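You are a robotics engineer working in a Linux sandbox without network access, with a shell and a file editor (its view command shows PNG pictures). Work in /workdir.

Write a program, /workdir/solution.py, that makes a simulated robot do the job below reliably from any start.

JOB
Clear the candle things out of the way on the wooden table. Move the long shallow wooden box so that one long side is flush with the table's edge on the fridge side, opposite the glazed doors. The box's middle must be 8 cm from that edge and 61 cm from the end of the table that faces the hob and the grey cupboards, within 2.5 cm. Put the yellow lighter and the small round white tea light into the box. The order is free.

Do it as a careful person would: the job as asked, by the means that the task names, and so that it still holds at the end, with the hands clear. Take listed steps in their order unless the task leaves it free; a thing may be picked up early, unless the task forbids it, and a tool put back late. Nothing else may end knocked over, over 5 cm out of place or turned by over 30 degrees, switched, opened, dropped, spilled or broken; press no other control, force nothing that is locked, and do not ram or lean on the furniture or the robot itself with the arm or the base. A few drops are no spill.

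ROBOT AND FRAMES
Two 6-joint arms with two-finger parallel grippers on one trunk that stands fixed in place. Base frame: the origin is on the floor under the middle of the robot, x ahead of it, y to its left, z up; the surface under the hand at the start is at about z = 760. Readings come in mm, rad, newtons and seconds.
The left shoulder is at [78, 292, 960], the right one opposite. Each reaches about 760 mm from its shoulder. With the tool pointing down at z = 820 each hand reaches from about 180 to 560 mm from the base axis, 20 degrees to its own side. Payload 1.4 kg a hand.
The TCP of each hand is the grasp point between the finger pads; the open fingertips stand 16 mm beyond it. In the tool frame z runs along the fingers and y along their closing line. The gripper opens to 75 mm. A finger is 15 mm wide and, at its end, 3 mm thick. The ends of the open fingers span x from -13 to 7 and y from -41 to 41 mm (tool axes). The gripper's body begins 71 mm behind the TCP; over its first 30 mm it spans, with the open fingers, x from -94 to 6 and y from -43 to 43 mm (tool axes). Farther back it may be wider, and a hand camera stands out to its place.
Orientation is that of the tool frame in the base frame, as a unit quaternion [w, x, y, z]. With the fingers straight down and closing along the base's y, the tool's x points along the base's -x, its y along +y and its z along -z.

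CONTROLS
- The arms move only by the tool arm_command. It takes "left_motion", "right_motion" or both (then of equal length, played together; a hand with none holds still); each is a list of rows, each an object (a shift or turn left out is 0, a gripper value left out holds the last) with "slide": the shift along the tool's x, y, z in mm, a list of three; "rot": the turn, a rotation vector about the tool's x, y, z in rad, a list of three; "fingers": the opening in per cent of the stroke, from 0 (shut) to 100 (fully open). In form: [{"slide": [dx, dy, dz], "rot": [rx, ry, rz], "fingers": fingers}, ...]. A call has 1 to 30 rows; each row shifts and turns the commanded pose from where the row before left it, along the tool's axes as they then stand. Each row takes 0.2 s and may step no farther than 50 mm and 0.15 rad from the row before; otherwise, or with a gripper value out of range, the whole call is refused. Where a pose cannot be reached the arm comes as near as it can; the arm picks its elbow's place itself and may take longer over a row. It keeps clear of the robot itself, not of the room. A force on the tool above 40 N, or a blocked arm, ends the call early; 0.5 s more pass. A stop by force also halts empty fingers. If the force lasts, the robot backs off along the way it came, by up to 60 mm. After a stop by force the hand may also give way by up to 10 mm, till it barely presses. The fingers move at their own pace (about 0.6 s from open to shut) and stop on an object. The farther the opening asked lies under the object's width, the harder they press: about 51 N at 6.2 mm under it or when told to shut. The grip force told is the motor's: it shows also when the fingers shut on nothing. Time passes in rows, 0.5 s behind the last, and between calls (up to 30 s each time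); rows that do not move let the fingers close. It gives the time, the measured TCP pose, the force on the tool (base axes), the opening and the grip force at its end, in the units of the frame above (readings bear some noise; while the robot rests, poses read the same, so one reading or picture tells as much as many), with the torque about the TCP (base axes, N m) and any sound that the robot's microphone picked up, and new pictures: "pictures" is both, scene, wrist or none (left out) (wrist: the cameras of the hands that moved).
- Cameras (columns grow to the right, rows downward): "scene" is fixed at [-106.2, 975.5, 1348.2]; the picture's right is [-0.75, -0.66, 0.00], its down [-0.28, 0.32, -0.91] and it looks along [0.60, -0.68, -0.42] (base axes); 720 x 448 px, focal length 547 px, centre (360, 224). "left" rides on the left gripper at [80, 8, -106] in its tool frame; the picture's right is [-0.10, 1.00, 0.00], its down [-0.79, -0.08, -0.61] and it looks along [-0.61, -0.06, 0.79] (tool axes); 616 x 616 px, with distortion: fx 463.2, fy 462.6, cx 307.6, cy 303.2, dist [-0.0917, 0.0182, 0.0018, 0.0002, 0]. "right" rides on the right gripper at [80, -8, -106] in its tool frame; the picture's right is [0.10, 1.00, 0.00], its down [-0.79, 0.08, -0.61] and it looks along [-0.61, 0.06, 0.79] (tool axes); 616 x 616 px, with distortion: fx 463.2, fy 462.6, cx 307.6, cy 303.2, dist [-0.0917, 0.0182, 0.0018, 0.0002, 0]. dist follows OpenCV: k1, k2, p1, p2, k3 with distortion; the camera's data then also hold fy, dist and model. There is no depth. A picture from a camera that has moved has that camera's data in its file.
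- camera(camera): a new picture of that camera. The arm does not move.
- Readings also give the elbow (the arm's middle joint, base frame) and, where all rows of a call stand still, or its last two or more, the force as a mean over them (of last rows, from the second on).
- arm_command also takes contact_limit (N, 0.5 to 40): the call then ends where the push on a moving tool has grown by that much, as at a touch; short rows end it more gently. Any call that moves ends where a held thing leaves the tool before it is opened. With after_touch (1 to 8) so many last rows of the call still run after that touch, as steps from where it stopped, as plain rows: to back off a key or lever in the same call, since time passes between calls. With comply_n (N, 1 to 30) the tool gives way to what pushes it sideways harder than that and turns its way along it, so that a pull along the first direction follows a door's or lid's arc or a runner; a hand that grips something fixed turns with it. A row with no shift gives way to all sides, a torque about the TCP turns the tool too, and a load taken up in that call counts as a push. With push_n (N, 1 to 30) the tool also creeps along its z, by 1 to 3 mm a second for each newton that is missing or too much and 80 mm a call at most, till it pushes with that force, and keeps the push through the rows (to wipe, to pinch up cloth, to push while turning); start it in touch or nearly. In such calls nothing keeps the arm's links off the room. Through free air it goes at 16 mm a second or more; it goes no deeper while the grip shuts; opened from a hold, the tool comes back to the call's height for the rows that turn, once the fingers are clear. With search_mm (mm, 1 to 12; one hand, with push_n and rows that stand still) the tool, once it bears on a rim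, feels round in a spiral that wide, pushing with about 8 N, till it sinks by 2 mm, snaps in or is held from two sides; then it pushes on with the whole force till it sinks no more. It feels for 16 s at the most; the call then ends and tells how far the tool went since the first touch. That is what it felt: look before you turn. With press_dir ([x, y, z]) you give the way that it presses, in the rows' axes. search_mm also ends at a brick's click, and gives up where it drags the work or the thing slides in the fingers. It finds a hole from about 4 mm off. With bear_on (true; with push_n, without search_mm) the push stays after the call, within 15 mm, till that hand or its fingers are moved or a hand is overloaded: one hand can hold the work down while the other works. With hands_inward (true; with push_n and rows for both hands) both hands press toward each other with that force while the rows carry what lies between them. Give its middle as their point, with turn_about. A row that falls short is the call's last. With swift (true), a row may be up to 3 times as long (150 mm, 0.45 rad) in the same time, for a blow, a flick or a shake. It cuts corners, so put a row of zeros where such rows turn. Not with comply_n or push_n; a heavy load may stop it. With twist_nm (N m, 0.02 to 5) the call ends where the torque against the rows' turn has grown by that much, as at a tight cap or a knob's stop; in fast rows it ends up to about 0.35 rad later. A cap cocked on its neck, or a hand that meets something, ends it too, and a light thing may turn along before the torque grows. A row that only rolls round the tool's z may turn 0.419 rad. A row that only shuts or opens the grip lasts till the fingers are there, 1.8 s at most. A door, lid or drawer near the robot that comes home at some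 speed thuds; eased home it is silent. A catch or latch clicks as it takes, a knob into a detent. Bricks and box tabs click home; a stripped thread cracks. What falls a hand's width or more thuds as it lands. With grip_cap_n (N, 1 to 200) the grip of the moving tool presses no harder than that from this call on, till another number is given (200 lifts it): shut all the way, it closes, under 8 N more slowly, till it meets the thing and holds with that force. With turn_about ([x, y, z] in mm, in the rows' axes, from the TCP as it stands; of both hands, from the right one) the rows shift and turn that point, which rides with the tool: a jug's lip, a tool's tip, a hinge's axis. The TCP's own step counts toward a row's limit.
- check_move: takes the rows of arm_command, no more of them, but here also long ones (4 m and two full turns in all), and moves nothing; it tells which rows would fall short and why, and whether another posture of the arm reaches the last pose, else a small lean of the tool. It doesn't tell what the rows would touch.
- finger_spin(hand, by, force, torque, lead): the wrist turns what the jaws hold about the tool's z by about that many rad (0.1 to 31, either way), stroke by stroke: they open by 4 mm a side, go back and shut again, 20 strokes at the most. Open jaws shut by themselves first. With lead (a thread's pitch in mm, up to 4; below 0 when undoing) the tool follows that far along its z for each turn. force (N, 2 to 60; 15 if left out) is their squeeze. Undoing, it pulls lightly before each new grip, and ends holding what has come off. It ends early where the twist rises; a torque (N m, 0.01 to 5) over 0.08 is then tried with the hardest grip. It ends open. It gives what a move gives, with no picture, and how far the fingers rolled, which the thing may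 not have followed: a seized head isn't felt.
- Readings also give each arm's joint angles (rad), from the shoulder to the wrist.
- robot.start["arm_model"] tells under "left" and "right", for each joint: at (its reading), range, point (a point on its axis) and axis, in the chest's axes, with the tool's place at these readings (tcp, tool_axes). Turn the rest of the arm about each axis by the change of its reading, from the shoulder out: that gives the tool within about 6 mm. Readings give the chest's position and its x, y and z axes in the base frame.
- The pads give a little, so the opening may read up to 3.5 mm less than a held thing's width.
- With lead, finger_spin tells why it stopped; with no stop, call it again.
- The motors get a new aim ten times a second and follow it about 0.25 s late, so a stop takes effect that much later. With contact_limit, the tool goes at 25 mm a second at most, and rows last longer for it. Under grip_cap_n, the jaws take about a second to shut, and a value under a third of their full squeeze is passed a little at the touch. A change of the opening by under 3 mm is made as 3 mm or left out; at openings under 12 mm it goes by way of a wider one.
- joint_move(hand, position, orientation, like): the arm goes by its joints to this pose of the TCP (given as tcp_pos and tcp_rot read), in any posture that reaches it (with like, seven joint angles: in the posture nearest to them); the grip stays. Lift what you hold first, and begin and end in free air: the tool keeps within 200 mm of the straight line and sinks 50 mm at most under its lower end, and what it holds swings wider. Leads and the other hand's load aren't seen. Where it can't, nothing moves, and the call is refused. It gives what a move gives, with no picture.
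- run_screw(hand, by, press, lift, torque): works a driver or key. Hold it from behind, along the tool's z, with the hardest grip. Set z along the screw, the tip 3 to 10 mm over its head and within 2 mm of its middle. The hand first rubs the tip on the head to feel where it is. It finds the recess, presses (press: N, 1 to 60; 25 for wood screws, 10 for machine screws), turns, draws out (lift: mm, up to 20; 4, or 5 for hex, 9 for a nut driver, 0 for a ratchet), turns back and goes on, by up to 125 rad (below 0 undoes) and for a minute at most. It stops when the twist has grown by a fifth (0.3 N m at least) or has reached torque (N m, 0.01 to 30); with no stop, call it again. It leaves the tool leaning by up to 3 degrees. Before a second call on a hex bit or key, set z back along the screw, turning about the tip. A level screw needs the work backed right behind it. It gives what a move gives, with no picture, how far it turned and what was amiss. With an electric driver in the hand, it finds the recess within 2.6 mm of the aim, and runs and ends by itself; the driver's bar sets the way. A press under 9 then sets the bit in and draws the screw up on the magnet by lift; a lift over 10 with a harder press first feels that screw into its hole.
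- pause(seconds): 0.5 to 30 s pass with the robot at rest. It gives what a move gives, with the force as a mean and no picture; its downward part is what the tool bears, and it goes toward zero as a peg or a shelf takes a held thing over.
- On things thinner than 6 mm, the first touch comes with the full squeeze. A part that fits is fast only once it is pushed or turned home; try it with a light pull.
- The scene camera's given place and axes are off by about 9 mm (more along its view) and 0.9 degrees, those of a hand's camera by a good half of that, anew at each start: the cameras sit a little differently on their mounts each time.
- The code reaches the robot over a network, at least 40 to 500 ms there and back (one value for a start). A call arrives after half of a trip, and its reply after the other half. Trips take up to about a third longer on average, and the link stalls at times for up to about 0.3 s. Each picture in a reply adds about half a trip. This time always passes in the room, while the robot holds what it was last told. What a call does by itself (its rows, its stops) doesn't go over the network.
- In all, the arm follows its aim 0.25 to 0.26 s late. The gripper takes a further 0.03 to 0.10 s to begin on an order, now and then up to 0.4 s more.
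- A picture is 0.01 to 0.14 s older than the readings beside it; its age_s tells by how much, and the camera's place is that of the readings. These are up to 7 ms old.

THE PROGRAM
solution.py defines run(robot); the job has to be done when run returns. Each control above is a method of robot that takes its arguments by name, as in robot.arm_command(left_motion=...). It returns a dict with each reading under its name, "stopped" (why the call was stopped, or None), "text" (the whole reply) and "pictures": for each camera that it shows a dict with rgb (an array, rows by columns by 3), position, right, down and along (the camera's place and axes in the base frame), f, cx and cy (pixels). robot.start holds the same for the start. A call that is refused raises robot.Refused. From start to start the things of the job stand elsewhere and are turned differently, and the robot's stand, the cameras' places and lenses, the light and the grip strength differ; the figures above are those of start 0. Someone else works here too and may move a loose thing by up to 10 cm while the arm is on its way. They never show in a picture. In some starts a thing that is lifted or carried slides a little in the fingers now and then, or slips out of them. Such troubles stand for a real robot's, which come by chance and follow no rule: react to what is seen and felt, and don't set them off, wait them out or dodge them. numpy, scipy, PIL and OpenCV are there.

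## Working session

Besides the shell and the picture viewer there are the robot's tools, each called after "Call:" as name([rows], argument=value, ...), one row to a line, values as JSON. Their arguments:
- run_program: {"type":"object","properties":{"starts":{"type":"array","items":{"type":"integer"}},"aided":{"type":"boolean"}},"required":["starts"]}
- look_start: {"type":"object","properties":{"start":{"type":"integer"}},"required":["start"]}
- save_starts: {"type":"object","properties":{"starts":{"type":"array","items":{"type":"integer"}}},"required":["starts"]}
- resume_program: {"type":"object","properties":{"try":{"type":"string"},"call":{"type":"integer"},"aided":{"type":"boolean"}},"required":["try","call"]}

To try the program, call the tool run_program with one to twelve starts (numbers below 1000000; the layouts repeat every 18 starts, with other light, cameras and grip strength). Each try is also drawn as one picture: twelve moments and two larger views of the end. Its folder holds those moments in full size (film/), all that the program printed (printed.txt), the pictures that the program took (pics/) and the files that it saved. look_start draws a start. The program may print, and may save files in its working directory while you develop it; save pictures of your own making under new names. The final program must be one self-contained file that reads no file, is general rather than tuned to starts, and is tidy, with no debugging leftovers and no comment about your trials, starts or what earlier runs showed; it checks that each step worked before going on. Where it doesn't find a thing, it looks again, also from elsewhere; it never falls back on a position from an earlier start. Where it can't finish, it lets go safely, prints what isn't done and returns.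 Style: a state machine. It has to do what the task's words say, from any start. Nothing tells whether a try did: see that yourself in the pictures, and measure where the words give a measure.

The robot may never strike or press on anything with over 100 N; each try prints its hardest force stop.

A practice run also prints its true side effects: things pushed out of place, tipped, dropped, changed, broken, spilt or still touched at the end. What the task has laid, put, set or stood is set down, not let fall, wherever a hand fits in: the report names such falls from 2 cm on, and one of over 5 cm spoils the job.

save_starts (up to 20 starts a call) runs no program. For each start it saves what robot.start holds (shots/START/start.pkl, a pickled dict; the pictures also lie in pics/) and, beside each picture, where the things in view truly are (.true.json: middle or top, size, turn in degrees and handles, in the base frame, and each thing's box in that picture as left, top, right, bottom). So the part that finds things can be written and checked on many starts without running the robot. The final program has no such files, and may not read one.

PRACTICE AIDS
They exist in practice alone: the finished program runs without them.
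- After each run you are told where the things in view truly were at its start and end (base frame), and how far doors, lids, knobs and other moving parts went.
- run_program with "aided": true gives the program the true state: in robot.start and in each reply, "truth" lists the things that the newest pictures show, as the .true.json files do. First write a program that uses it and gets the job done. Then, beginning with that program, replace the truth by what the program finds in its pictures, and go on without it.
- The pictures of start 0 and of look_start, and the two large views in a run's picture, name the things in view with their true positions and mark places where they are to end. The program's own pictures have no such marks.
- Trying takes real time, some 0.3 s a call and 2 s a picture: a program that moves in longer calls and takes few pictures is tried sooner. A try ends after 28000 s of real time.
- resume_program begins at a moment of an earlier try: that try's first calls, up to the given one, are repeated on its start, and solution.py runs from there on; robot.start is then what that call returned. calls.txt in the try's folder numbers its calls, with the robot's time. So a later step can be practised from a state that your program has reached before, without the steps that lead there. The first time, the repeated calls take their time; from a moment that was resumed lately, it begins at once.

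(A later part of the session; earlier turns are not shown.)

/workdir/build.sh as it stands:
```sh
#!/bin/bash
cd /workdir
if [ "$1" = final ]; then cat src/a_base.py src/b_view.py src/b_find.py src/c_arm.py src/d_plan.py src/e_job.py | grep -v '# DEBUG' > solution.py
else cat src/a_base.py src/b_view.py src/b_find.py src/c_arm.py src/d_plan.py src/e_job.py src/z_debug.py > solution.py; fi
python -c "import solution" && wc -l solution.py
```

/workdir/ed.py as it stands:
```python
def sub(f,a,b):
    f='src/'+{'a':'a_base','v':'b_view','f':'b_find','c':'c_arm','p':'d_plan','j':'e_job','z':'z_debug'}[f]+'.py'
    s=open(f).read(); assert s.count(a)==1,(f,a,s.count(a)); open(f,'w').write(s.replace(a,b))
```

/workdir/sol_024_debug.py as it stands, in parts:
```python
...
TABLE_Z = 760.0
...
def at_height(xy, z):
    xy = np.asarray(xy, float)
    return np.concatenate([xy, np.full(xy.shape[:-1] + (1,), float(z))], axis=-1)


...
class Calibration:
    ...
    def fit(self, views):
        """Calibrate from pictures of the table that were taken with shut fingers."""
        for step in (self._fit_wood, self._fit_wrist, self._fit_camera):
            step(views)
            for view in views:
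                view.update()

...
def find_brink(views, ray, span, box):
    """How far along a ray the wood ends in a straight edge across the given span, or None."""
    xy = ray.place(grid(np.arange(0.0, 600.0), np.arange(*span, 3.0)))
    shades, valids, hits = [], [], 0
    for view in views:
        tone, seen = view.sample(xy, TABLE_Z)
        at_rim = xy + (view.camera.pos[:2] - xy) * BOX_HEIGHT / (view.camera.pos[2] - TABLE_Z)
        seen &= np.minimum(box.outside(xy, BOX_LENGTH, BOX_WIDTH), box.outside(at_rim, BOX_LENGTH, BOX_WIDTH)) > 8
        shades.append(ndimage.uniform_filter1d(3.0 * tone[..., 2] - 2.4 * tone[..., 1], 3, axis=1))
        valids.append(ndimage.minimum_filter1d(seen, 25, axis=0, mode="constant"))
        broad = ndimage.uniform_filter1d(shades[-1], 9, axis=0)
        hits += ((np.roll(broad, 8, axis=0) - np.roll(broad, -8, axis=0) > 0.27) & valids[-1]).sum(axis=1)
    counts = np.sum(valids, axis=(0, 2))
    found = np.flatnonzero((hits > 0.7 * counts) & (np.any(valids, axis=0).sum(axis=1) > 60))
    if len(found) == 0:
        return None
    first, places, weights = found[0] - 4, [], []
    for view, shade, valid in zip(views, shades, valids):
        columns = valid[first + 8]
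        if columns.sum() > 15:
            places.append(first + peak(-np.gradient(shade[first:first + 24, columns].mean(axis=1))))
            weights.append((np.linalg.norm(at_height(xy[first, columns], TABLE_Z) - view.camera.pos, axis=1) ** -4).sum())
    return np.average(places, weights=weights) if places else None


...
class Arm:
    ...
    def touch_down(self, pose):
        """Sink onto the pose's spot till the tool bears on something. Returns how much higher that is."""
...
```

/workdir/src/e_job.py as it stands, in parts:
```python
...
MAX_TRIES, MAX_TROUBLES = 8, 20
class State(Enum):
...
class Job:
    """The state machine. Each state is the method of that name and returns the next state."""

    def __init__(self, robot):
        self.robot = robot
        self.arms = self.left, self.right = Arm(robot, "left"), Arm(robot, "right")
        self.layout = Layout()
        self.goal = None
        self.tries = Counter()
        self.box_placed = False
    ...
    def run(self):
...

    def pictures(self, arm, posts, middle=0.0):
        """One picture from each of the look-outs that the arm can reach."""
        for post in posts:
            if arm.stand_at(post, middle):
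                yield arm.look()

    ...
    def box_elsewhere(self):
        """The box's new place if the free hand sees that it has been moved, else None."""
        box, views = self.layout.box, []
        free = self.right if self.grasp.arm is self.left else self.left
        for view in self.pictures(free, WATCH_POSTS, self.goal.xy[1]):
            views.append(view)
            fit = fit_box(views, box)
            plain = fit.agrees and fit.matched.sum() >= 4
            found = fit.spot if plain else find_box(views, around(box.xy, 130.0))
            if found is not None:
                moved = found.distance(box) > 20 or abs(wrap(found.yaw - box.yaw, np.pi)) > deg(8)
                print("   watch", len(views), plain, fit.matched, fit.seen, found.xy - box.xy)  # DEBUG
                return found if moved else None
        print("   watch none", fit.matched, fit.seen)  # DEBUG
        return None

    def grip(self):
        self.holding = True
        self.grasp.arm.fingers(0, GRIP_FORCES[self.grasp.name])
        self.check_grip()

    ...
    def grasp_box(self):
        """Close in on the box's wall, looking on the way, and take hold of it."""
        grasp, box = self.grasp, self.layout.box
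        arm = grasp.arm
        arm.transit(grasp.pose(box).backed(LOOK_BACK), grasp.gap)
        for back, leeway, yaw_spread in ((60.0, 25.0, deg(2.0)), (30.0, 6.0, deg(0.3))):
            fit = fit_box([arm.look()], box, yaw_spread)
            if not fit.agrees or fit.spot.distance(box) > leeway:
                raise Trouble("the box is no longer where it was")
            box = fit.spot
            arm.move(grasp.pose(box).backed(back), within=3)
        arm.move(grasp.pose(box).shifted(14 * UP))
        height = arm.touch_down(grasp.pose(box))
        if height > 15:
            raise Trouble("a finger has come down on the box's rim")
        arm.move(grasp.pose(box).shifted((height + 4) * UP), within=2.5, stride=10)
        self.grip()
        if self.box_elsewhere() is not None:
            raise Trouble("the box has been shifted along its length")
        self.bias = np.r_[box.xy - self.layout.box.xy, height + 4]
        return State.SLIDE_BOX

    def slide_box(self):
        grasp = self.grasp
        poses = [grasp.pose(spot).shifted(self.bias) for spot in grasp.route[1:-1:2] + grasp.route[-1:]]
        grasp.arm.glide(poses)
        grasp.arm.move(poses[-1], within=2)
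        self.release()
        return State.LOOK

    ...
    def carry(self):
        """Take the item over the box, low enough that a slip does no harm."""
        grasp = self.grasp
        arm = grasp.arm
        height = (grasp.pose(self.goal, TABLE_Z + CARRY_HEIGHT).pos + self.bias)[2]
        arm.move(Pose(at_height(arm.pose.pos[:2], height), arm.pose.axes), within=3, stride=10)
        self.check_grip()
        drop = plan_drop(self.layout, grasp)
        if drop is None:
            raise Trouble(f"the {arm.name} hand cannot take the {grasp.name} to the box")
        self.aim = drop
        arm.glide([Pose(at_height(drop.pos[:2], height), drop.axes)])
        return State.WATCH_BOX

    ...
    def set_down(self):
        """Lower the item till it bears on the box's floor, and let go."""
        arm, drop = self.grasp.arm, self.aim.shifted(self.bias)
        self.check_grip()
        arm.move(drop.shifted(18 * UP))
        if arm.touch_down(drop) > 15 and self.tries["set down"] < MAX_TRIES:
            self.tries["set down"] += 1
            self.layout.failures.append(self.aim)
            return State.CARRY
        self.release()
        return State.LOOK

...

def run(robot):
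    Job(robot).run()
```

```bash
cd /workdir && python - <<'E'
from ed import sub
import re
sub('j','''        arm = grasp.arm
        height = (grasp.pose''','''        arm = grasp.arm
        self.tries["aims"] += 1
        height = (grasp.pose''')
sub('j','''        if drop is None:
''','''        if drop is None or self.tries["aims"] > MAX_TRIES:
''')
sub('j','''        if arm.touch_down(drop) > 15 and self.tries["set down"] < MAX_TRIES:
            self.tries["set down"] += 1
''','''        if arm.touch_down(drop) > 15:
''')
sub('j','''                self.grip()
                return State.CARRY''','''                self.grip()
                self.tries["aims"] = 0
                return State.CARRY''')
sub('j','''    def slide_box(self):
''','''    def slide_box(self):
        """Slide the box along its route and let go."""
''')
sub('j','''            plain = fit.agrees and fit.matched.sum() >= 4
            found = fit.spot if plain else''','''            clear = fit.agrees and fit.matched.sum() >= 4
            found = fit.spot if clear else''')
sub('j','len(views), plain,','len(views), clear,')
sub('j','"""The state machine. Each state is the method of that name and returns the next state."""','"""The state machine. Each state is the method of that name, and returns the next state."""')
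sub('f','''            weights.append((np.linalg.norm(at_height(xy[first, columns], TABLE_Z) - view.camera.pos, axis=1) ** -4).sum())
''','''            distances = np.linalg.norm(at_height(xy[first, columns], TABLE_Z) - view.camera.pos, axis=1)
            weights.append((distances ** -4).sum())
''')
# states first, then the helpers
s=open('src/e_job.py').read()
head,rest=s.split('    def pictures(self',1); rest='    def pictures(self'+rest
body,tail=rest.split('\n\ndef run(robot):')
parts={re.match(r'    def (\w+)',p).group(1):p.rstrip('\n') for p in re.split(r'(?m)^(?=    def )',body) if p.strip()}
states='survey look decide grasp_box slide_box pick carry watch_box set_down recover finish'.split()
helpers='pictures note_items sight_item box_error box_elsewhere grip check_grip release rest'.split()
assert set(states+helpers)==set(parts)
out=head+'    # The states\n\n'+'\n\n'.join(parts[n] for n in states)+'\n\n    # Steps that they share\n\n'+'\n\n'.join(parts[n] for n in helpers)+'\n\n\ndef run(robot):'+tail
open('src/e_job.py','w').write(out)
E
./build.sh; cp solution.py sol_024_debug.py; ./build.sh final; awk 'length>120{print FNR": "length}' solution.py; grep -n '#' solution.py | grep -v -- '-----' | sed 's/^\([0-9]*\):.*#/\1 #/' | cut -c1-110; md5sum solution.py; cp solution.py final_a.py
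```

```text
1367 solution.py
1302 solution.py
18 # The job
20 # the wood is seen to end this far beyond the flat of the table
22 # The things
27 # the length of its yellow part
30 # the robot's own stand
32 # The arm, and the hand in its tool frame
33 # its place among the joints
36 # the point of the shut fingers that their camera sees uppermost
38 # meets the middle of a flat thing that is picked up
182 # a nearly straight elbow sags and sticks
230 # the gripper's body
469 # Stretches of the rim: which way the wall faces, how far it is from the middle, and where along it.
495 # shift, turn and height
518 # seen from right above, a wall may not show
533 # its shiny underside differs from the wood in hue alone
535 # without the wick
544 # glare on the table dims the far outline
570 # its sides show beside its top
631 # the soft joints press with about half a newton per mm
632 # upward; more than the joints' friction shows
633 # a straighter elbow makes the hand jerk
650 # the pose that the motors aim at is only guessed
791 # distance from a grasp at which the hand stops to look
793 # of a hand that has let go
795 # between an item and each open finger
804 # (middle, radius)
805 # points on its outline
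806 # tool poses of grasps that did not work out
891 # in the thing's frame
892 # the tool's yaw against the thing's
894 # of the open fingers
949 # the spheres stand out beyond the hand
1004 # on the wall at the table's edge
1021 # Look-outs: x, distance to the arm's own side, z, and in degrees the yaw to the other side and the tilt.
1027 # These are counted from the box's goal.
1054 # the one under way
1055 # the pose at which its hand is to grip or to let go
1056 # where that hand finds things, against where they were seen from above
1069 # The states
1168 # the felt height makes the sighting exact
1237 # Steps that they share
ebdd0910acfec234c3f03305f0a50a68  solution.py
```

Call:
run_program(starts=[100,101,102,103,104,105,106,107,108,109,110,111], aided=false)

```text
start 100: the program ran to its end; ended at 176 s after 153 calls; force stops 0; side effects: none; picture: runs/024_start100/film.png
truly, at the start (base frame, mm): seed box middle [507.0, 326.0, 775.0], turned 0.0 degrees; drop-leaf table top [650.0, 380.0, 760.0], turned 0.0 degrees; lighter middle [564.0, -85.0, 769.0], turned 42.0 degrees; tea light middle [534.0, 86.0, 767.0], turned 143.0 degrees; glass table mat middle [600.0, -73.0, 762.0], turned 0.0 degrees; carved coconut bowl middle [662.0, -2.0, 823.0], turned 0.0 degrees; jade plant middle [690.0, -125.0, 854.0], turned 0.0 degrees
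truly, at the end (base frame, mm): seed box middle [332.0, 103.0, 775.0], turned 90.0 degrees; drop-leaf table top [650.0, 380.0, 760.0], turned 0.0 degrees; lighter middle [322.0, 24.0, 772.0], turned 52.0 degrees; tea light middle [335.0, 158.0, 774.0], turned 139.0 degrees; glass table mat middle [600.0, -73.0, 762.0], turned 0.0 degrees
truly, parts that move: table leaf turns from 0 (shut) to 90 (open) degrees: -0 at the start, -0 to -0 on the way, -0 at the end
Done: the box is in its place with both things in it

start 101: the program ran to its end; ended at 209 s after 177 calls; force stops 0; side effects: none; picture: runs/024_start101/film.png
truly, at the start (base frame, mm): seed box middle [479.0, 143.0, 775.0], turned 0.0 degrees; drop-leaf table top [650.0, 330.0, 760.0], turned 0.0 degrees; lighter middle [564.0, -135.0, 769.0], turned 42.0 degrees; tea light middle [577.0, 30.0, 767.0], turned 104.0 degrees; glass table mat middle [600.0, -123.0, 762.0], turned 0.0 degrees; carved coconut bowl middle [662.0, -52.0, 823.0], turned 0.0 degrees; jade plant middle [690.0, -175.0, 854.0], turned 0.0 degrees
truly, at the end (base frame, mm): seed box middle [335.0, 49.0, 775.0], turned -90.0 degrees; drop-leaf table top [650.0, 330.0, 760.0], turned 0.0 degrees; lighter middle [335.0, -14.0, 772.0], turned 45.0 degrees; tea light middle [337.0, 105.0, 774.0], turned 96.0 degrees; glass table mat middle [600.0, -123.0, 762.0], turned 0.0 degrees
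truly, parts that move: table leaf turns from 0 (shut) to 90 (open) degrees: -0 at the start, -0 to -0 on the way, -0 at the end
Done: the box is in its place with both things in it

start 102: the program ran to its end; ended at 179 s after 149 calls; force stops 0; side effects: none; picture: runs/024_start102/film.png
truly, at the start (base frame, mm): seed box middle [404.0, 297.0, 775.0], turned 0.0 degrees; drop-leaf table top [650.0, 380.0, 760.0], turned 0.0 degrees; lighter middle [564.0, -85.0, 769.0], turned 42.0 degrees; tea light middle [545.0, 84.0, 767.0], turned -116.0 degrees; glass table mat middle [600.0, -73.0, 762.0], turned 0.0 degrees; carved coconut bowl middle [662.0, -2.0, 823.0], turned 0.0 degrees; jade plant middle [690.0, -125.0, 854.0], turned 0.0 degrees
truly, at the end (base frame, mm): seed box middle [332.0, 102.0, 775.0], turned -90.0 degrees; drop-leaf table top [650.0, 380.0, 760.0], turned 0.0 degrees; lighter middle [327.0, 28.0, 772.0], turned 51.0 degrees; tea light middle [337.0, 156.0, 774.0], turned -120.0 degrees
truly, parts that move: table leaf turns from 0 (shut) to 90 (open) degrees: -0 at the start, -0 to -0 on the way, -0 at the end
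Done: the box is in its place with both things in it

start 103: the program ran to its end; ended at 227 s after 180 calls; force stops 0; side effects: none; picture: runs/024_start103/film.png
truly, at the start (base frame, mm): seed box middle [407.0, 212.0, 775.0], turned 0.0 degrees; drop-leaf table top [650.0, 330.0, 760.0], turned 0.0 degrees; lighter middle [564.0, -135.0, 769.0], turned 42.0 degrees; tea light middle [629.0, 66.0, 767.0], turned 125.0 degrees; glass table mat middle [600.0, -123.0, 762.0], turned 0.0 degrees; carved coconut bowl middle [662.0, -52.0, 823.0], turned 0.0 degrees
truly, at the end (base frame, mm): seed box middle [332.0, 62.0, 775.0], turned -90.0 degrees; drop-leaf table top [650.0, 330.0, 760.0], turned 0.0 degrees; lighter middle [324.0, -10.0, 772.0], turned 48.0 degrees; tea light middle [336.0, 115.0, 774.0], turned 114.0 degrees; glass table mat middle [600.0, -123.0, 762.0], turned 0.0 degrees
truly, parts that move: table leaf turns from 0 (shut) to 90 (open) degrees: -0 at the start, -0 to -0 on the way, -0 at the end
Done: the box is in its place with both things in it

start 104: the program ran to its end; ended at 436 s after 344 calls; force stops 0; side effects: table mat was pushed out of place; picture: runs/024_start104/film.png
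truly, at the start (base frame, mm): seed box middle [391.0, 260.0, 775.0], turned 0.0 degrees; drop-leaf table top [650.0, 380.0, 760.0], turned 0.0 degrees; lighter middle [564.0, -85.0, 769.0], turned 42.0 degrees; tea light middle [615.0, 154.0, 767.0], turned -177.0 degrees; glass table mat middle [600.0, -73.0, 762.0], turned 0.0 degrees; carved coconut bowl middle [662.0, -2.0, 823.0], turned 0.0 degrees; jade plant middle [690.0, -125.0, 854.0], turned 0.0 degrees
truly, at the end (base frame, mm): seed box middle [492.0, 139.0, 775.0], turned -88.0 degrees; drop-leaf table top [650.0, 380.0, 760.0], turned 0.0 degrees; lighter middle [495.0, 58.0, 772.0], turned 59.0 degrees; tea light middle [491.0, 187.0, 774.0], turned -175.0 degrees
truly, parts that move: table leaf turns from 0 (shut) to 90 (open) degrees: -0 at the start, -0 to -0 on the way, -0 at the end
GRASP_BOX: the fingers do not hold the box
GRASP_BOX: the fingers do not hold the box
GRASP_BOX: the fingers do not hold the box
GRASP_BOX: the fingers do not hold the box
GRASP_BOX: the box is no longer where it was
GRASP_BOX: the fingers do not hold the box
GRASP_BOX: the fingers do not hold the box
Not done: the box is 165 mm from its place

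start 105: the program ran to its end; ended at 252 s after 186 calls; force stops 0; side effects: none; picture: runs/024_start105/film.png
truly, at the start (base frame, mm): seed box middle [523.0, 121.0, 775.0], turned 0.0 degrees; drop-leaf table top [650.0, 280.0, 760.0], turned 0.0 degrees; lighter middle [564.0, -185.0, 769.0], turned 42.0 degrees; tea light middle [490.0, -22.0, 767.0], turned -29.0 degrees; glass table mat middle [600.0, -173.0, 762.0], turned 0.0 degrees; carved coconut bowl middle [662.0, -102.0, 823.0], turned 0.0 degrees
truly, at the end (base frame, mm): seed box middle [330.0, 15.0, 775.0], turned -90.0 degrees; drop-leaf table top [650.0, 280.0, 760.0], turned 0.0 degrees; lighter middle [333.0, 48.0, 772.0], turned 73.0 degrees; tea light middle [316.0, -44.0, 774.0], turned -18.0 degrees; glass table mat middle [600.0, -173.0, 762.0], turned 0.0 degrees
truly, parts that move: table leaf turns from 0 (shut) to 90 (open) degrees: -0 at the start, -0 to -0 on the way, -0 at the end
GRASP_BOX: the box is no longer where it was
GRASP_BOX: the box is no longer where it was
Done: the box is in its place with both things in it

start 106: the program ran to its end; ended at 223 s after 148 calls; force stops 0; side effects: none; picture: runs/024_start106/film.png
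truly, at the start (base frame, mm): seed box middle [477.0, 289.0, 775.0], turned 0.0 degrees; drop-leaf table top [650.0, 380.0, 760.0], turned 0.0 degrees; lighter middle [564.0, -85.0, 769.0], turned 42.0 degrees; tea light middle [573.0, 112.0, 767.0], turned -115.0 degrees; glass table mat middle [600.0, -73.0, 762.0], turned 0.0 degrees; carved coconut bowl middle [662.0, -2.0, 823.0], turned 0.0 degrees; jade plant middle [690.0, -125.0, 854.0], turned 0.0 degrees
truly, at the end (base frame, mm): seed box middle [332.0, 96.0, 775.0], turned 90.0 degrees; drop-leaf table top [650.0, 380.0, 760.0], turned 0.0 degrees; lighter middle [328.0, 24.0, 772.0], turned 50.0 degrees; tea light middle [335.0, 151.0, 774.0], turned -124.0 degrees; glass table mat middle [600.0, -73.0, 762.0], turned 0.0 degrees
truly, parts that move: table leaf turns from 0 (shut) to 90 (open) degrees: -0 at the start, -0 to -0 on the way, -0 at the end
Done: the box is in its place with both things in it

start 107: the program ran to its end; ended at 195 s after 175 calls; force stops 0; side effects: none; picture: runs/024_start107/film.png
truly, at the start (base frame, mm): seed box middle [509.0, 266.0, 775.0], turned 0.0 degrees; drop-leaf table top [650.0, 380.0, 760.0], turned 0.0 degrees; lighter middle [564.0, -85.0, 769.0], turned 42.0 degrees; tea light middle [646.0, 93.0, 767.0], turned -179.0 degrees; glass table mat middle [600.0, -73.0, 762.0], turned 0.0 degrees; carved coconut bowl middle [662.0, -2.0, 823.0], turned 0.0 degrees; jade plant middle [690.0, -125.0, 854.0], turned 0.0 degrees
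truly, at the end (base frame, mm): seed box middle [334.0, 92.0, 775.0], turned -90.0 degrees; drop-leaf table top [650.0, 380.0, 760.0], turned 0.0 degrees; lighter middle [326.0, 17.0, 772.0], turned 51.0 degrees; tea light middle [370.0, 140.0, 774.0], turned -158.0 degrees; glass table mat middle [600.0, -73.0, 762.0], turned 0.0 degrees
truly, parts that move: table leaf turns from 0 (shut) to 90 (open) degrees: -0 at the start, -0 to -0 on the way, -0 at the end
Done: the box is in its place with both things in it

start 108: the program ran to its end; ended at 190 s after 162 calls; force stops 0; side effects: none; picture: runs/024_start108/film.png
truly, at the start (base frame, mm): seed box middle [401.0, 207.0, 775.0], turned 0.0 degrees; drop-leaf table top [650.0, 330.0, 760.0], turned 0.0 degrees; lighter middle [564.0, -135.0, 769.0], turned 42.0 degrees; tea light middle [575.0, 22.0, 767.0], turned -84.0 degrees; glass table mat middle [600.0, -123.0, 762.0], turned 0.0 degrees; carved coconut bowl middle [662.0, -52.0, 823.0], turned 0.0 degrees
truly, at the end (base frame, mm): seed box middle [330.0, 57.0, 775.0], turned -90.0 degrees; drop-leaf table top [650.0, 330.0, 760.0], turned 0.0 degrees; lighter middle [322.0, -14.0, 772.0], turned 48.0 degrees; tea light middle [340.0, 104.0, 774.0], turned -92.0 degrees; glass table mat middle [600.0, -123.0, 762.0], turned 0.0 degrees
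truly, parts that move: table leaf turns from 0 (shut) to 90 (open) degrees: -0 at the start, -0 to -0 on the way, -0 at the end
Done: the box is in its place with both things in it

start 109: the program ran to its end; ended at 287 s after 187 calls; force stops 0; side effects: none; picture: runs/024_start109/film.png
truly, at the start (base frame, mm): seed box middle [438.0, 183.0, 775.0], turned 0.0 degrees; drop-leaf table top [650.0, 330.0, 760.0], turned 0.0 degrees; lighter middle [564.0, -135.0, 769.0], turned 42.0 degrees; tea light middle [566.0, 49.0, 767.0], turned 177.0 degrees; glass table mat middle [600.0, -123.0, 762.0], turned 0.0 degrees
truly, at the end (base frame, mm): seed box middle [335.0, 55.0, 775.0], turned -90.0 degrees; drop-leaf table top [650.0, 330.0, 760.0], turned 0.0 degrees; lighter middle [327.0, -11.0, 772.0], turned 48.0 degrees; tea light middle [330.0, 112.0, 774.0], turned 168.0 degrees; glass table mat middle [600.0, -123.0, 762.0], turned 0.0 degrees
truly, parts that move: table leaf turns from 0 (shut) to 90 (open) degrees: -0 at the start, -0 to -0 on the way, -0 at the end
Done: the box is in its place with both things in it

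start 110: the program ran to its end; ended at 191 s after 150 calls; force stops 0; side effects: none; picture: runs/024_start110/film.png
truly, at the start (base frame, mm): seed box middle [377.0, 168.0, 775.0], turned 0.0 degrees; drop-leaf table top [650.0, 330.0, 760.0], turned 0.0 degrees; lighter middle [564.0, -135.0, 769.0], turned 42.0 degrees; tea light middle [585.0, 59.0, 767.0], turned -115.0 degrees; glass table mat middle [600.0, -123.0, 762.0], turned 0.0 degrees; carved coconut bowl middle [662.0, -52.0, 823.0], turned 0.0 degrees; jade plant middle [690.0, -175.0, 854.0], turned 0.0 degrees
truly, at the end (base frame, mm): seed box middle [336.0, 55.0, 775.0], turned -90.0 degrees; drop-leaf table top [650.0, 330.0, 760.0], turned 0.0 degrees; lighter middle [324.0, -17.0, 772.0], turned 46.0 degrees; tea light middle [333.0, 111.0, 774.0], turned -126.0 degrees
truly, parts that move: table leaf turns from 0 (shut) to 90 (open) degrees: -0 at the start, -0 to -0 on the way, -0 at the end
Done: the box is in its place with both things in it

start 111: the program ran to its end; ended at 241 s after 179 calls; force stops 0; side effects: none; picture: runs/024_start111/film.png
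truly, at the start (base frame, mm): seed box middle [433.0, 127.0, 775.0], turned 0.0 degrees; drop-leaf table top [650.0, 280.0, 760.0], turned 0.0 degrees; lighter middle [564.0, -185.0, 769.0], turned 42.0 degrees; tea light middle [502.0, -17.0, 767.0], turned -174.0 degrees; glass table mat middle [600.0, -173.0, 762.0], turned 0.0 degrees; carved coconut bowl middle [662.0, -102.0, 823.0], turned 0.0 degrees; jade plant middle [690.0, -225.0, 854.0], turned 0.0 degrees
truly, at the end (base frame, mm): seed box middle [330.0, 2.0, 775.0], turned 90.0 degrees; drop-leaf table top [650.0, 280.0, 760.0], turned 0.0 degrees; lighter middle [342.0, 29.0, 772.0], turned 91.0 degrees; tea light middle [334.0, -64.0, 774.0], turned -165.0 degrees; glass table mat middle [600.0, -173.0, 762.0], turned 0.0 degrees
Done: the box is in its place with both things in it
```

```bash
cd /workdir && ls runs | tail -20 && cat runs/024_start104/printed.txt && ls runs/024_start104 runs/024_start104/pics && cat runs/024_start104/calls.txt | cut -c1-170
```

```text
022_start63
022_start64
023_start47
023_start64
023_start65
023_start66
023_start67
023_start68
024_start100
024_start101
024_start102
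024_start103
024_start104
024_start105
024_start106
024_start107
024_start108
024_start109
024_start110
024_start111
GRASP_BOX: the fingers do not hold the box
GRASP_BOX: the fingers do not hold the box
GRASP_BOX: the fingers do not hold the box
GRASP_BOX: the fingers do not hold the box
GRASP_BOX: the box is no longer where it was
GRASP_BOX: the fingers do not hold the box
GRASP_BOX: the fingers do not hold the box
Not done: the box is 165 mm from its place
runs/024_start104:
calls.txt
film
film.png
pics
printed.txt
solution.py

runs/024_start104/pics:
000_left.json
000_left.png
000_right.json
000_right.png
000_scene.json
000_scene.png
003_right.json
003_right.png
005_right.json
005_right.png
008_right.json
008_right.png
011_left.json
011_left.png
014_left.json
014_left.png
016_left.json
016_left.png
018_left.json
018_left.png
021_left.json
021_left.png
026_left.json
026_left.png
030_left.json
030_left.png
054_left.json
054_left.png
057_left.json
057_left.png
061_left.json
061_left.png
064_left.json
064_left.png
087_left.json
087_left.png
090_left.json
090_left.png
094_left.json
094_left.png
096_left.json
096_left.png
122_left.json
122_left.png
124_left.json
124_left.png
128_left.json
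128_left.png
133_left.json
133_left.png
157_left.json
157_left.png
159_left.json
159_left.png
163_left.json
163_left.png
168_left.json
168_left.png
171_left.json
171_left.png
174_right.json
174_right.png
176_right.json
176_right.png
201_left.json
201_left.png
204_left.json
204_left.png
207_left.json
207_left.png
212_left.json
212_left.png
237_left.json
237_left.png
240_left.json
240_left.png
243_left.json
243_left.png
246_left.json
246_left.png
260_right.json
260_right.png
295_left.json
295_left.png
297_left.json
297_left.png
301_left.json
301_left.png
306_left.json
306_left.png
322_right.json
322_right.png
338_left.json
338_left.png
340_left.json
340_left.png
343_right.json
343_right.png
346_right.json
346_right.png
364_left.json
364_left.png
383_left.json
383_left.png
385_left.json
385_left.png
1 1.4 s arm_command
2 2.2 s joint_move
3 2.4 s camera
4 4.6 s arm_command
5 4.7 s camera
6 7.0 s arm_command
7 7.3 s camera
8 10.6 s arm_command
9 11.4 s joint_move
10 11.5 s camera
11 14.0 s arm_command
12 14.2 s camera
13 16.3 s arm_command
14 16.4 s camera
15 18.5 s arm_command
16 18.6 s camera
17 20.6 s arm_command
18 20.7 s camera
19 28.6 s arm_command
20 30.0 s arm_command
21 33.5 s arm_command
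22 33.8 s camera
23 35.1 s arm_command
24 36.0 s arm_command
25 36.1 s camera
26 37.2 s arm_command
27 38.0 s arm_command
28 38.9 s arm_command
29 39.7 s arm_command
30 40.5 s arm_command
31 41.4 s arm_command
32 42.2 s arm_command
33 43.1 s arm_command
34 43.9 s arm_command
35 44.8 s arm_command
36 45.6 s arm_command
37 46.4 s arm_command
38 48.5 s arm_command
39 49.3 s arm_command
40 50.6 s arm_command
41 51.8 s arm_command
42 53.0 s arm_command
43 56.1 s arm_command
44 58.9 s arm_command
45 59.1 s camera
46 62.6 s arm_command
47 62.8 s camera
48 64.9 s arm_command
49 68.9 s arm_command
50 69.0 s camera
51 70.4 s arm_command
52 71.2 s arm_command
53 71.4 s camera
54 72.5 s arm_command
55 73.3 s arm_command
56 74.2 s arm_command
57 75.0 s arm_command
58 75.8 s arm_command
59 76.7 s arm_command
60 77.5 s arm_command
61 78.4 s arm_command
62 79.2 s arm_command
63 80.0 s arm_command
64 80.9 s arm_command
65 82.7 s arm_command
66 83.5 s arm_command
67 84.8 s arm_command
68 86.0 s arm_command
69 87.3 s arm_command
70 91.1 s arm_command
71 94.0 s arm_command
72 94.1 s camera
73 97.5 s arm_command
74 97.6 s camera
75 99.8 s arm_command
76 104.2 s arm_command
77 104.3 s camera
78 105.6 s arm_command
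79 105.8 s camera
80 107.0 s arm_command
81 107.8 s arm_command
82 108.6 s arm_command
83 109.6 s arm_command
84 110.4 s arm_command
85 111.2 s arm_command
86 112.1 s arm_command
87 112.9 s arm_command
88 113.8 s arm_command
89 114.6 s arm_command
90 115.4 s arm_command
91 116.3 s arm_command
92 117.1 s arm_command
93 118.0 s arm_command
94 119.8 s arm_command
95 120.6 s arm_command
96 121.9 s arm_command
97 123.1 s arm_command
98 124.4 s arm_command
99 128.4 s arm_command
100 131.2 s arm_command
101 131.4 s camera
102 134.9 s arm_command
103 135.0 s camera
104 137.2 s arm_command
105 141.4 s arm_command
106 141.5 s camera
107 142.8 s arm_command
108 143.7 s arm_command
109 144.5 s arm_command
110 145.3 s arm_command
111 145.5 s camera
112 146.6 s arm_command
113 147.5 s arm_command
114 148.3 s arm_command
115 149.1 s arm_command
116 150.0 s arm_command
117 150.8 s arm_command
118 151.7 s arm_command
119 152.5 s arm_command
120 153.3 s arm_command
121 154.2 s arm_command
122 155.0 s arm_command
123 155.8 s arm_command
124 156.7 s arm_command
125 158.7 s arm_command
126 159.6 s arm_command
127 160.8 s arm_command
128 162.0 s arm_command
129 163.3 s arm_command
130 167.1 s arm_command
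131 170.0 s arm_command
132 170.1 s camera
133 173.7 s arm_command
134 173.8 s camera
135 175.9 s arm_command
136 180.3 s arm_command
137 180.4 s camera
138 181.7 s arm_command
139 182.9 s arm_command
140 186.6 s arm_command
141 189.4 s arm_command
142 189.6 s camera
143 193.1 s arm_command
144 193.3 s camera
145 195.3 s arm_command
146 199.1 s arm_command
147 199.2 s camera
148 200.6 s arm_command
149 200.7 s camera
150 201.8 s arm_command
151 202.7 s arm_command
152 203.5 s arm_command
153 204.3 s arm_command
154 205.2 s arm_command
155 206.0 s arm_command
156 206.8 s arm_command
157 207.7 s arm_command
158 208.5 s arm_command
159 209.5 s arm_command
160 210.3 s arm_command
161 211.1 s arm_command
162 212.0 s arm_command
163 212.8 s arm_command
164 213.7 s arm_command
165 215.5 s arm_command
166 216.3 s arm_command
167 217.6 s arm_command
168 218.8 s arm_command
169 220.3 s arm_command
170 223.3 s arm_command
171 226.2 s arm_command
172 226.3 s camera
173 229.8 s arm_command
174 230.0 s camera
175 232.1 s arm_command
176 236.4 s arm_command
177 236.5 s camera
178 237.9 s arm_command
179 238.7 s arm_command
180 239.6 s arm_command
181 240.5 s arm_command
182 240.6 s camera
183 241.7 s arm_command
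184 242.6 s arm_command
185 243.4 s arm_command
186 244.2 s arm_command
187 245.1 s arm_command
188 245.9 s arm_command
189 246.8 s arm_command
190 247.7 s arm_command
191 248.5 s arm_command
192 249.4 s arm_command
193 250.2 s arm_command
194 251.1 s arm_command
195 251.9 s arm_command
196 252.7 s arm_command
197 253.6 s arm_command
198 255.4 s arm_command
199 256.2 s arm_command
200 257.5 s arm_command
201 258.7 s arm_command
202 259.9 s arm_command
203 263.8 s arm_command
204 266.6 s arm_command
205 266.7 s camera
206 270.2 s arm_command
207 270.3 s camera
208 272.4 s arm_command
209 275.7 s arm_command
210 275.8 s camera
211 277.1 s arm_command
212 278.0 s arm_command
213 278.1 s camera
214 279.2 s arm_command
215 280.1 s arm_command
216 280.9 s arm_command
217 281.8 s arm_command
218 282.6 s arm_command
219 283.5 s arm_command
220 284.3 s arm_command
221 285.1 s arm_command
222 286.0 s arm_command
223 286.8 s arm_command
224 287.7 s arm_command
225 289.5 s arm_command
226 289.6 s camera
227 290.8 s arm_command
228 291.8 s arm_command
229 292.9 s arm_command
230 294.1 s arm_command
231 295.1 s arm_command
232 296.2 s arm_command
233 297.2 s arm_command
234 298.2 s arm_command
235 299.3 s arm_command
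236 300.3 s arm_command
237 301.4 s arm_command
238 302.4 s arm_command
239 303.4 s arm_command
240 304.6 s arm_command
241 305.6 s arm_command
242 306.7 s arm_command
243 307.7 s arm_command
244 308.7 s arm_command
245 309.8 s arm_command
246 310.8 s arm_command
247 312.1 s arm_command
248 313.3 s arm_command
249 314.1 s arm_command
250 315.0 s arm_command
251 315.8 s arm_command
252 316.7 s arm_command
253 317.7 s arm_command
254 318.9 s arm_command
255 320.2 s arm_command
256 321.4 s arm_command
257 325.1 s arm_command
258 327.9 s arm_command
259 328.1 s camera
260 332.3 s arm_command
261 332.4 s camera
262 334.6 s arm_command
263 339.7 s arm_command
264 339.9 s camera
265 341.4 s arm_command
266 342.2 s arm_command
267 343.2 s arm_command
268 344.0 s arm_command
269 344.1 s camera
270 345.4 s arm_command
271 346.3 s arm_command
272 347.1 s arm_command
273 348.0 s arm_command
274 348.8 s arm_command
275 349.6 s arm_command
276 350.5 s arm_command
277 353.7 s arm_command
278 355.4 s arm_command
279 356.6 s arm_command
280 358.0 s arm_command
281 359.2 s arm_command
282 360.5 s arm_command
283 361.7 s arm_command
284 361.9 s camera
285 362.8 s arm_command
286 363.6 s arm_command
287 364.4 s arm_command
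288 365.3 s arm_command
289 366.1 s arm_command
290 367.0 s arm_command
291 367.8 s arm_command
292 368.6 s arm_command
293 369.5 s arm_command
294 370.7 s arm_command
295 371.9 s arm_command
296 373.4 s arm_command
297 376.6 s arm_command
298 379.5 s arm_command
299 379.6 s camera
300 383.3 s arm_command
301 383.4 s camera
302 385.4 s arm_command
303 388.8 s arm_command
304 388.9 s camera
305 390.4 s arm_command
306 391.3 s arm_command
307 391.4 s camera
308 392.5 s arm_command
309 393.4 s arm_command
310 394.2 s arm_command
311 395.1 s arm_command
312 395.9 s arm_command
313 396.8 s arm_command
314 399.8 s arm_command
315 401.5 s arm_command
316 402.7 s arm_command
317 404.0 s arm_command
318 405.2 s arm_command
319 406.4 s arm_command
320 407.7 s arm_command
321 408.9 s arm_command
322 410.2 s arm_command
323 411.4 s arm_command
324 411.5 s camera
325 412.4 s arm_command
326 413.4 s arm_command
327 414.2 s arm_command
328 415.1 s arm_command
329 415.9 s arm_command
330 416.8 s arm_command
331 417.6 s arm_command
332 418.4 s arm_command
333 419.3 s arm_command
334 420.1 s arm_command
335 421.0 s arm_command
336 421.8 s arm_command
337 423.0 s arm_command
338 424.3 s arm_command
339 425.7 s arm_command
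340 429.0 s arm_command
341 431.9 s arm_command
342 432.0 s camera
343 435.8 s arm_command
344 435.9 s camera
```

```bash
cd /workdir && cat src/e_job.py
```

```text
# ---------------------------------------------------------------------------- the job

# Look-outs: x, distance to the arm's own side, z, and in degrees the yaw to the other side and the tilt.
SURVEY_POSTS = {"right": [(240, 90, 1025, 5, 7), (330, 200, 1085, 15, 33), (270, 240, 1050, 45, 16)],
                "left": [(230, 500, 1025, -12, 8), (260, 280, 1050, 0, 17), (330, 220, 1085, 30, 33),
                         (240, 190, 1020, 12, 5), (240, 50, 1025, 0, 7)]}
MORE_SURVEY_POSTS = {"right": [(330, 60, 1085, 10, 28), (240, 200, 1025, 0, 7)],
                     "left": [(230, 400, 1025, 0, 6), (250, 580, 1000, -5, 8), (330, 300, 1070, 10, 25)]}
# These are counted from the box's goal.
REST = (270, 270, 1050, 45, 16)
WATCH_POSTS = [REST, (300, 280, 1080, 42, 30), (260, 270, 1050, 10, 18)]
CHECK_POSTS = [(240, 0, 1025, 0, 9), (330, 170, 1085, 30, 33), (260, 230, 1050, 0, 17), (340, 30, 1075, 0, 28)]

GRIP_FORCES = {BOX: 200.0, TEA_LIGHT: 20.0, LIGHTER: 20.0}
HELD_GAPS = {BOX: (4.0, 11.0), TEA_LIGHT: (30.0, 41.0), LIGHTER: (8.0, 26.0)}
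MAX_TRIES, MAX_TROUBLES = 8, 20


class State(Enum):
    SURVEY, LOOK, DECIDE = auto(), auto(), auto()
    GRASP_BOX, SLIDE_BOX = auto(), auto()
    PICK, CARRY, WATCH_BOX, SET_DOWN = auto(), auto(), auto(), auto()
    RECOVER, FINISH, END = auto(), auto(), auto()


class Job:
    """The state machine. Each state is the method of that name, and returns the next state."""

    def __init__(self, robot):
        self.robot = robot
        self.arms = self.left, self.right = Arm(robot, "left"), Arm(robot, "right")
        self.layout = Layout()
        self.goal = None
        self.tries = Counter()
        self.box_placed = False
        self.grasp = None  # the one under way
        self.aim = None  # the pose at which its hand is to grip or to let go
        self.bias = np.zeros(3)  # where that hand finds things, against where they were seen from above
        self.holding = False

    def run(self):
        state = State.SURVEY
        while state is not State.END:
            try:
                state = getattr(self, state.name.lower())()
            except (Trouble, self.robot.Refused) as trouble:
                print(f"{state.name}: {trouble}")
                self.tries["troubles"] += 1
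                state = State.RECOVER if self.tries["troubles"] <= MAX_TROUBLES + 2 else State.FINISH

    # The states

    def survey(self):
        """Calibrate the hands, measure the table and find what stands on it."""
        layout, views = self.layout, {arm: [] for arm in self.arms}
        for arm in self.arms:
            arm.calibration = Calibration(arm.chain)
        for posts in (SURVEY_POSTS, MORE_SURVEY_POSTS):
            for arm in (self.right, self.left):
                views[arm] += self.pictures(arm, posts[arm.name])
                if posts is SURVEY_POSTS:
                    arm.calibration.fit(views[arm])
            everything = views[self.left] + views[self.right]
            layout.box = find_box(views[self.left])
            layout.pots, layout.mat = find_pots(everything), find_mat(everything)
            self.note_items(everything)
            self.goal = layout.box and find_goal(views[self.left], layout.box)
            if self.goal is not None:
                return State.DECIDE if len(layout.items) == len(ITEM_SIZE) else State.LOOK
            self.rest(self.left)
        return State.FINISH

    def look(self):
        """Find the box and the items anew, from as many sides as it takes."""
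        layout = self.layout
        layout.box, layout.items = None, {}
        for arm in self.arms:
            views = []
            for view in self.pictures(arm, CHECK_POSTS + WATCH_POSTS[::-1], self.goal.xy[1]):
                views.append(view)
                layout.box = layout.box or find_box(views)
                self.note_items([view])
                if layout.box is not None and len(layout.items) == len(ITEM_SIZE):
                    return State.DECIDE
        return State.FINISH if layout.box is None else State.DECIDE

    def decide(self):
        """Choose the next step: the box first, unless an item is in its way."""
        layout, arms = self.layout, self.arms
        distance, angle = self.box_error()
        leeway = 1.6 if self.box_placed or self.tries[BOX] > 2 else 1.0
        self.box_placed = distance < 9.0 * leeway and angle < deg(2.0) * leeway
        loose = [name for name in ITEM_SIZE if name in layout.items and not layout.in_box(name)]
        urgent = [name for name in loose if layout.hems_in(self.goal, name)]
        for name in urgent + ([] if self.box_placed else [BOX]) + loose:
            if self.tries[name] < MAX_TRIES:
                for arm in arms:
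                    self.rest(arm)
                self.grasp = (plan_hold(layout, arms, self.goal) if name == BOX
                              else plan_pick(layout, arms, name) or plan_room(layout, arms, name))
                if self.grasp is not None:
                    self.tries[name] += 1
                    self.aim = self.grasp.pose(layout.items.get(self.grasp.name, layout.box))
                    return State.GRASP_BOX if self.grasp.name == BOX else State.PICK
        return State.FINISH

    def grasp_box(self):
        """Close in on the box's wall, looking on the way, and take hold of it."""
        grasp, box = self.grasp, self.layout.box
        arm = grasp.arm
        arm.transit(grasp.pose(box).backed(LOOK_BACK), grasp.gap)
        for back, leeway, yaw_spread in ((60.0, 25.0, deg(2.0)), (30.0, 6.0, deg(0.3))):
            fit = fit_box([arm.look()], box, yaw_spread)
            if not fit.agrees or fit.spot.distance(box) > leeway:
                raise Trouble("the box is no longer where it was")
            box = fit.spot
            arm.move(grasp.pose(box).backed(back), within=3)
        arm.move(grasp.pose(box).shifted(14 * UP))
        height = arm.touch_down(grasp.pose(box))
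        if height > 15:
            raise Trouble("a finger has come down on the box's rim")
        arm.move(grasp.pose(box).shifted((height + 4) * UP), within=2.5, stride=10)
        self.grip()
        if self.box_elsewhere() is not None:
            raise Trouble("the box has been shifted along its length")
        self.bias = np.r_[box.xy - self.layout.box.xy, height + 4]
        return State.SLIDE_BOX

    def slide_box(self):
        """Slide the box along its route and let go."""
        grasp = self.grasp
        poses = [grasp.pose(spot).shifted(self.bias) for spot in grasp.route[1:-1:2] + grasp.route[-1:]]
        grasp.arm.glide(poses)
        grasp.arm.move(poses[-1], within=2)
        self.release()
        return State.LOOK

    def pick(self):
        """Close in on the item, looking on the way, feel for the table beside it and grip it."""
        grasp = self.grasp
        arm, spot = grasp.arm, self.layout.items[grasp.name]
        floor = expected_floor = self.layout.floor(spot.xy)
        arm.transit(grasp.pose(spot, floor).backed(LOOK_BACK), grasp.gap)
        for back, reach in ((50.0, 25.0), (22.0, 16.0)):
            view = arm.look()
            spot = self.sight_item(view, spot, floor, reach)
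            arm.move(grasp.pose(spot, floor).backed(back), within=2.5)
        for _ in range(3):
            floor += arm.touch_down(grasp.pose(spot, floor))
            spot = self.sight_item(view, spot, floor, 22.0)  # the felt height makes the sighting exact
            along, across = Spot(arm.pose.pos[:2], spot.yaw + grasp.turn).local(grasp.pose(spot, floor).pos[:2])
            print("   down", round(floor - expected_floor, 1), round(along, 1), round(across, 1)); arm.look()  # DEBUG
            if abs(along) < (10.0 if grasp.name == LIGHTER else 5.0) and abs(across) < 7.0:
                self.bias = (floor - expected_floor) * UP
                self.grip()
                self.tries["aims"] = 0
                return State.CARRY
            arm.move(arm.pose.shifted(8 * UP), within=3)
            arm.move(grasp.pose(spot, floor).shifted(8 * UP), within=2.5)
        raise Trouble(f"the fingers do not get round the {grasp.name}")

    def carry(self):
        """Take the item over the box, low enough that a slip does no harm."""
        grasp = self.grasp
        arm = grasp.arm
        self.tries["aims"] += 1
        height = (grasp.pose(self.goal, TABLE_Z + CARRY_HEIGHT).pos + self.bias)[2]
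        arm.move(Pose(at_height(arm.pose.pos[:2], height), arm.pose.axes), within=3, stride=10)
        self.check_grip()
        drop = plan_drop(self.layout, grasp)
        if drop is None or self.tries["aims"] > MAX_TRIES:
            raise Trouble(f"the {arm.name} hand cannot take the {grasp.name} to the box")
        self.aim = drop
        arm.glide([Pose(at_height(drop.pos[:2], height), drop.axes)])
        return State.WATCH_BOX

    def watch_box(self):
        """See whether the box is still under the item."""
        found = self.box_elsewhere()
        if found is None:
            return State.SET_DOWN
        self.layout.move_box(found)
        return State.CARRY

    def set_down(self):
        """Lower the item till it bears on the box's floor, and let go."""
        arm, drop = self.grasp.arm, self.aim.shifted(self.bias)
        self.check_grip()
        arm.move(drop.shifted(18 * UP))
        if arm.touch_down(drop) > 15:
            self.layout.failures.append(self.aim)
            return State.CARRY
        self.release()
        return State.LOOK

    def recover(self):
        """Set down what is held, let go and bring both hands back."""
        if self.grasp is not None and self.grasp.arm.pose.pos[2] < TABLE_Z + POT_HEIGHT:
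            arm = self.grasp.arm
            self.layout.failures.append(self.aim)
            if self.holding and self.grasp.name != BOX and arm.gap > HELD_GAPS[BOX][0]:
                arm.touch_down(arm.pose)
            self.release()
        for arm in self.arms:
            self.rest(arm)
        if self.tries["troubles"] > MAX_TROUBLES:
            return State.FINISH
        return State.SURVEY if self.goal is None else State.LOOK

    def finish(self):
        """Tell what the last look has shown."""
        undone = [f"the {name} is not in the box" for name in ITEM_SIZE if not self.layout.in_box(name)]
        if self.layout.box is None or self.goal is None:
            undone.insert(0, "the box or the table's edges cannot be found")
        elif not self.box_placed:
            undone.insert(0, f"the box is {self.box_error()[0]:.0f} mm from its place")
        print("Not done: " + "; ".join(undone) if undone else "Done: the box is in its place with both things in it")
        return State.END

    # Steps that they share

    def pictures(self, arm, posts, middle=0.0):
        """One picture from each of the look-outs that the arm can reach."""
        for post in posts:
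            if arm.stand_at(post, middle):
                yield arm.look()

    def note_items(self, views):
        for name in ITEM_SIZE.keys() - self.layout.items.keys():
            spot = find_item(views, name)
            if spot is not None:
                self.layout.items[name] = spot

    def sight_item(self, view, spot, floor, reach):
        """The item as the working hand's picture shows it near the spot."""
        found = find_item([view], self.grasp.name, around(spot.xy, reach), floor, least=0.46)
        if found is None:
            raise Trouble(f"the {self.grasp.name} is no longer where it was")
        return Spot(found.xy, spot.yaw + wrap(found.yaw - spot.yaw, np.pi))

    def box_error(self):
        box = self.layout.box
        return box.distance(self.goal), abs(wrap(box.yaw - self.goal.yaw, np.pi))

    def box_elsewhere(self):
        """The box's new place if the free hand sees that it has been moved, else None."""
        box, views = self.layout.box, []
        free = self.right if self.grasp.arm is self.left else self.left
        for view in self.pictures(free, WATCH_POSTS, self.goal.xy[1]):
            views.append(view)
            fit = fit_box(views, box)
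            clear = fit.agrees and fit.matched.sum() >= 4
            found = fit.spot if clear else find_box(views, around(box.xy, 130.0))
            if found is not None:
                moved = found.distance(box) > 20 or abs(wrap(found.yaw - box.yaw, np.pi)) > deg(8)
                print("   watch", len(views), clear, fit.matched, fit.seen, found.xy - box.xy)  # DEBUG
                return found if moved else None
        print("   watch none", fit.matched, fit.seen)  # DEBUG
        return None

    def grip(self):
        self.holding = True
        self.grasp.arm.fingers(0, GRIP_FORCES[self.grasp.name])
        self.check_grip()

    def check_grip(self):
        arm, name = self.grasp.arm, self.grasp.name
        least, most = HELD_GAPS[name]
        if not least < arm.gap < most:
            raise Trouble(f"the fingers do not hold the {name}")

    def release(self):
        """Open the fingers where they are and take the hand away."""
        arm = self.grasp.arm
        if self.holding:
            arm.ease()
            arm.fingers(max(arm.gap + 20, 34.0))
            self.holding = False
        arm.glide([arm.pose.shifted(RISE * UP)])
        self.rest(arm)

    def rest(self, arm):
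        arm.stand_at(REST, 0.0 if self.goal is None else self.goal.xy[1])


def run(robot):
    Job(robot).run()
```

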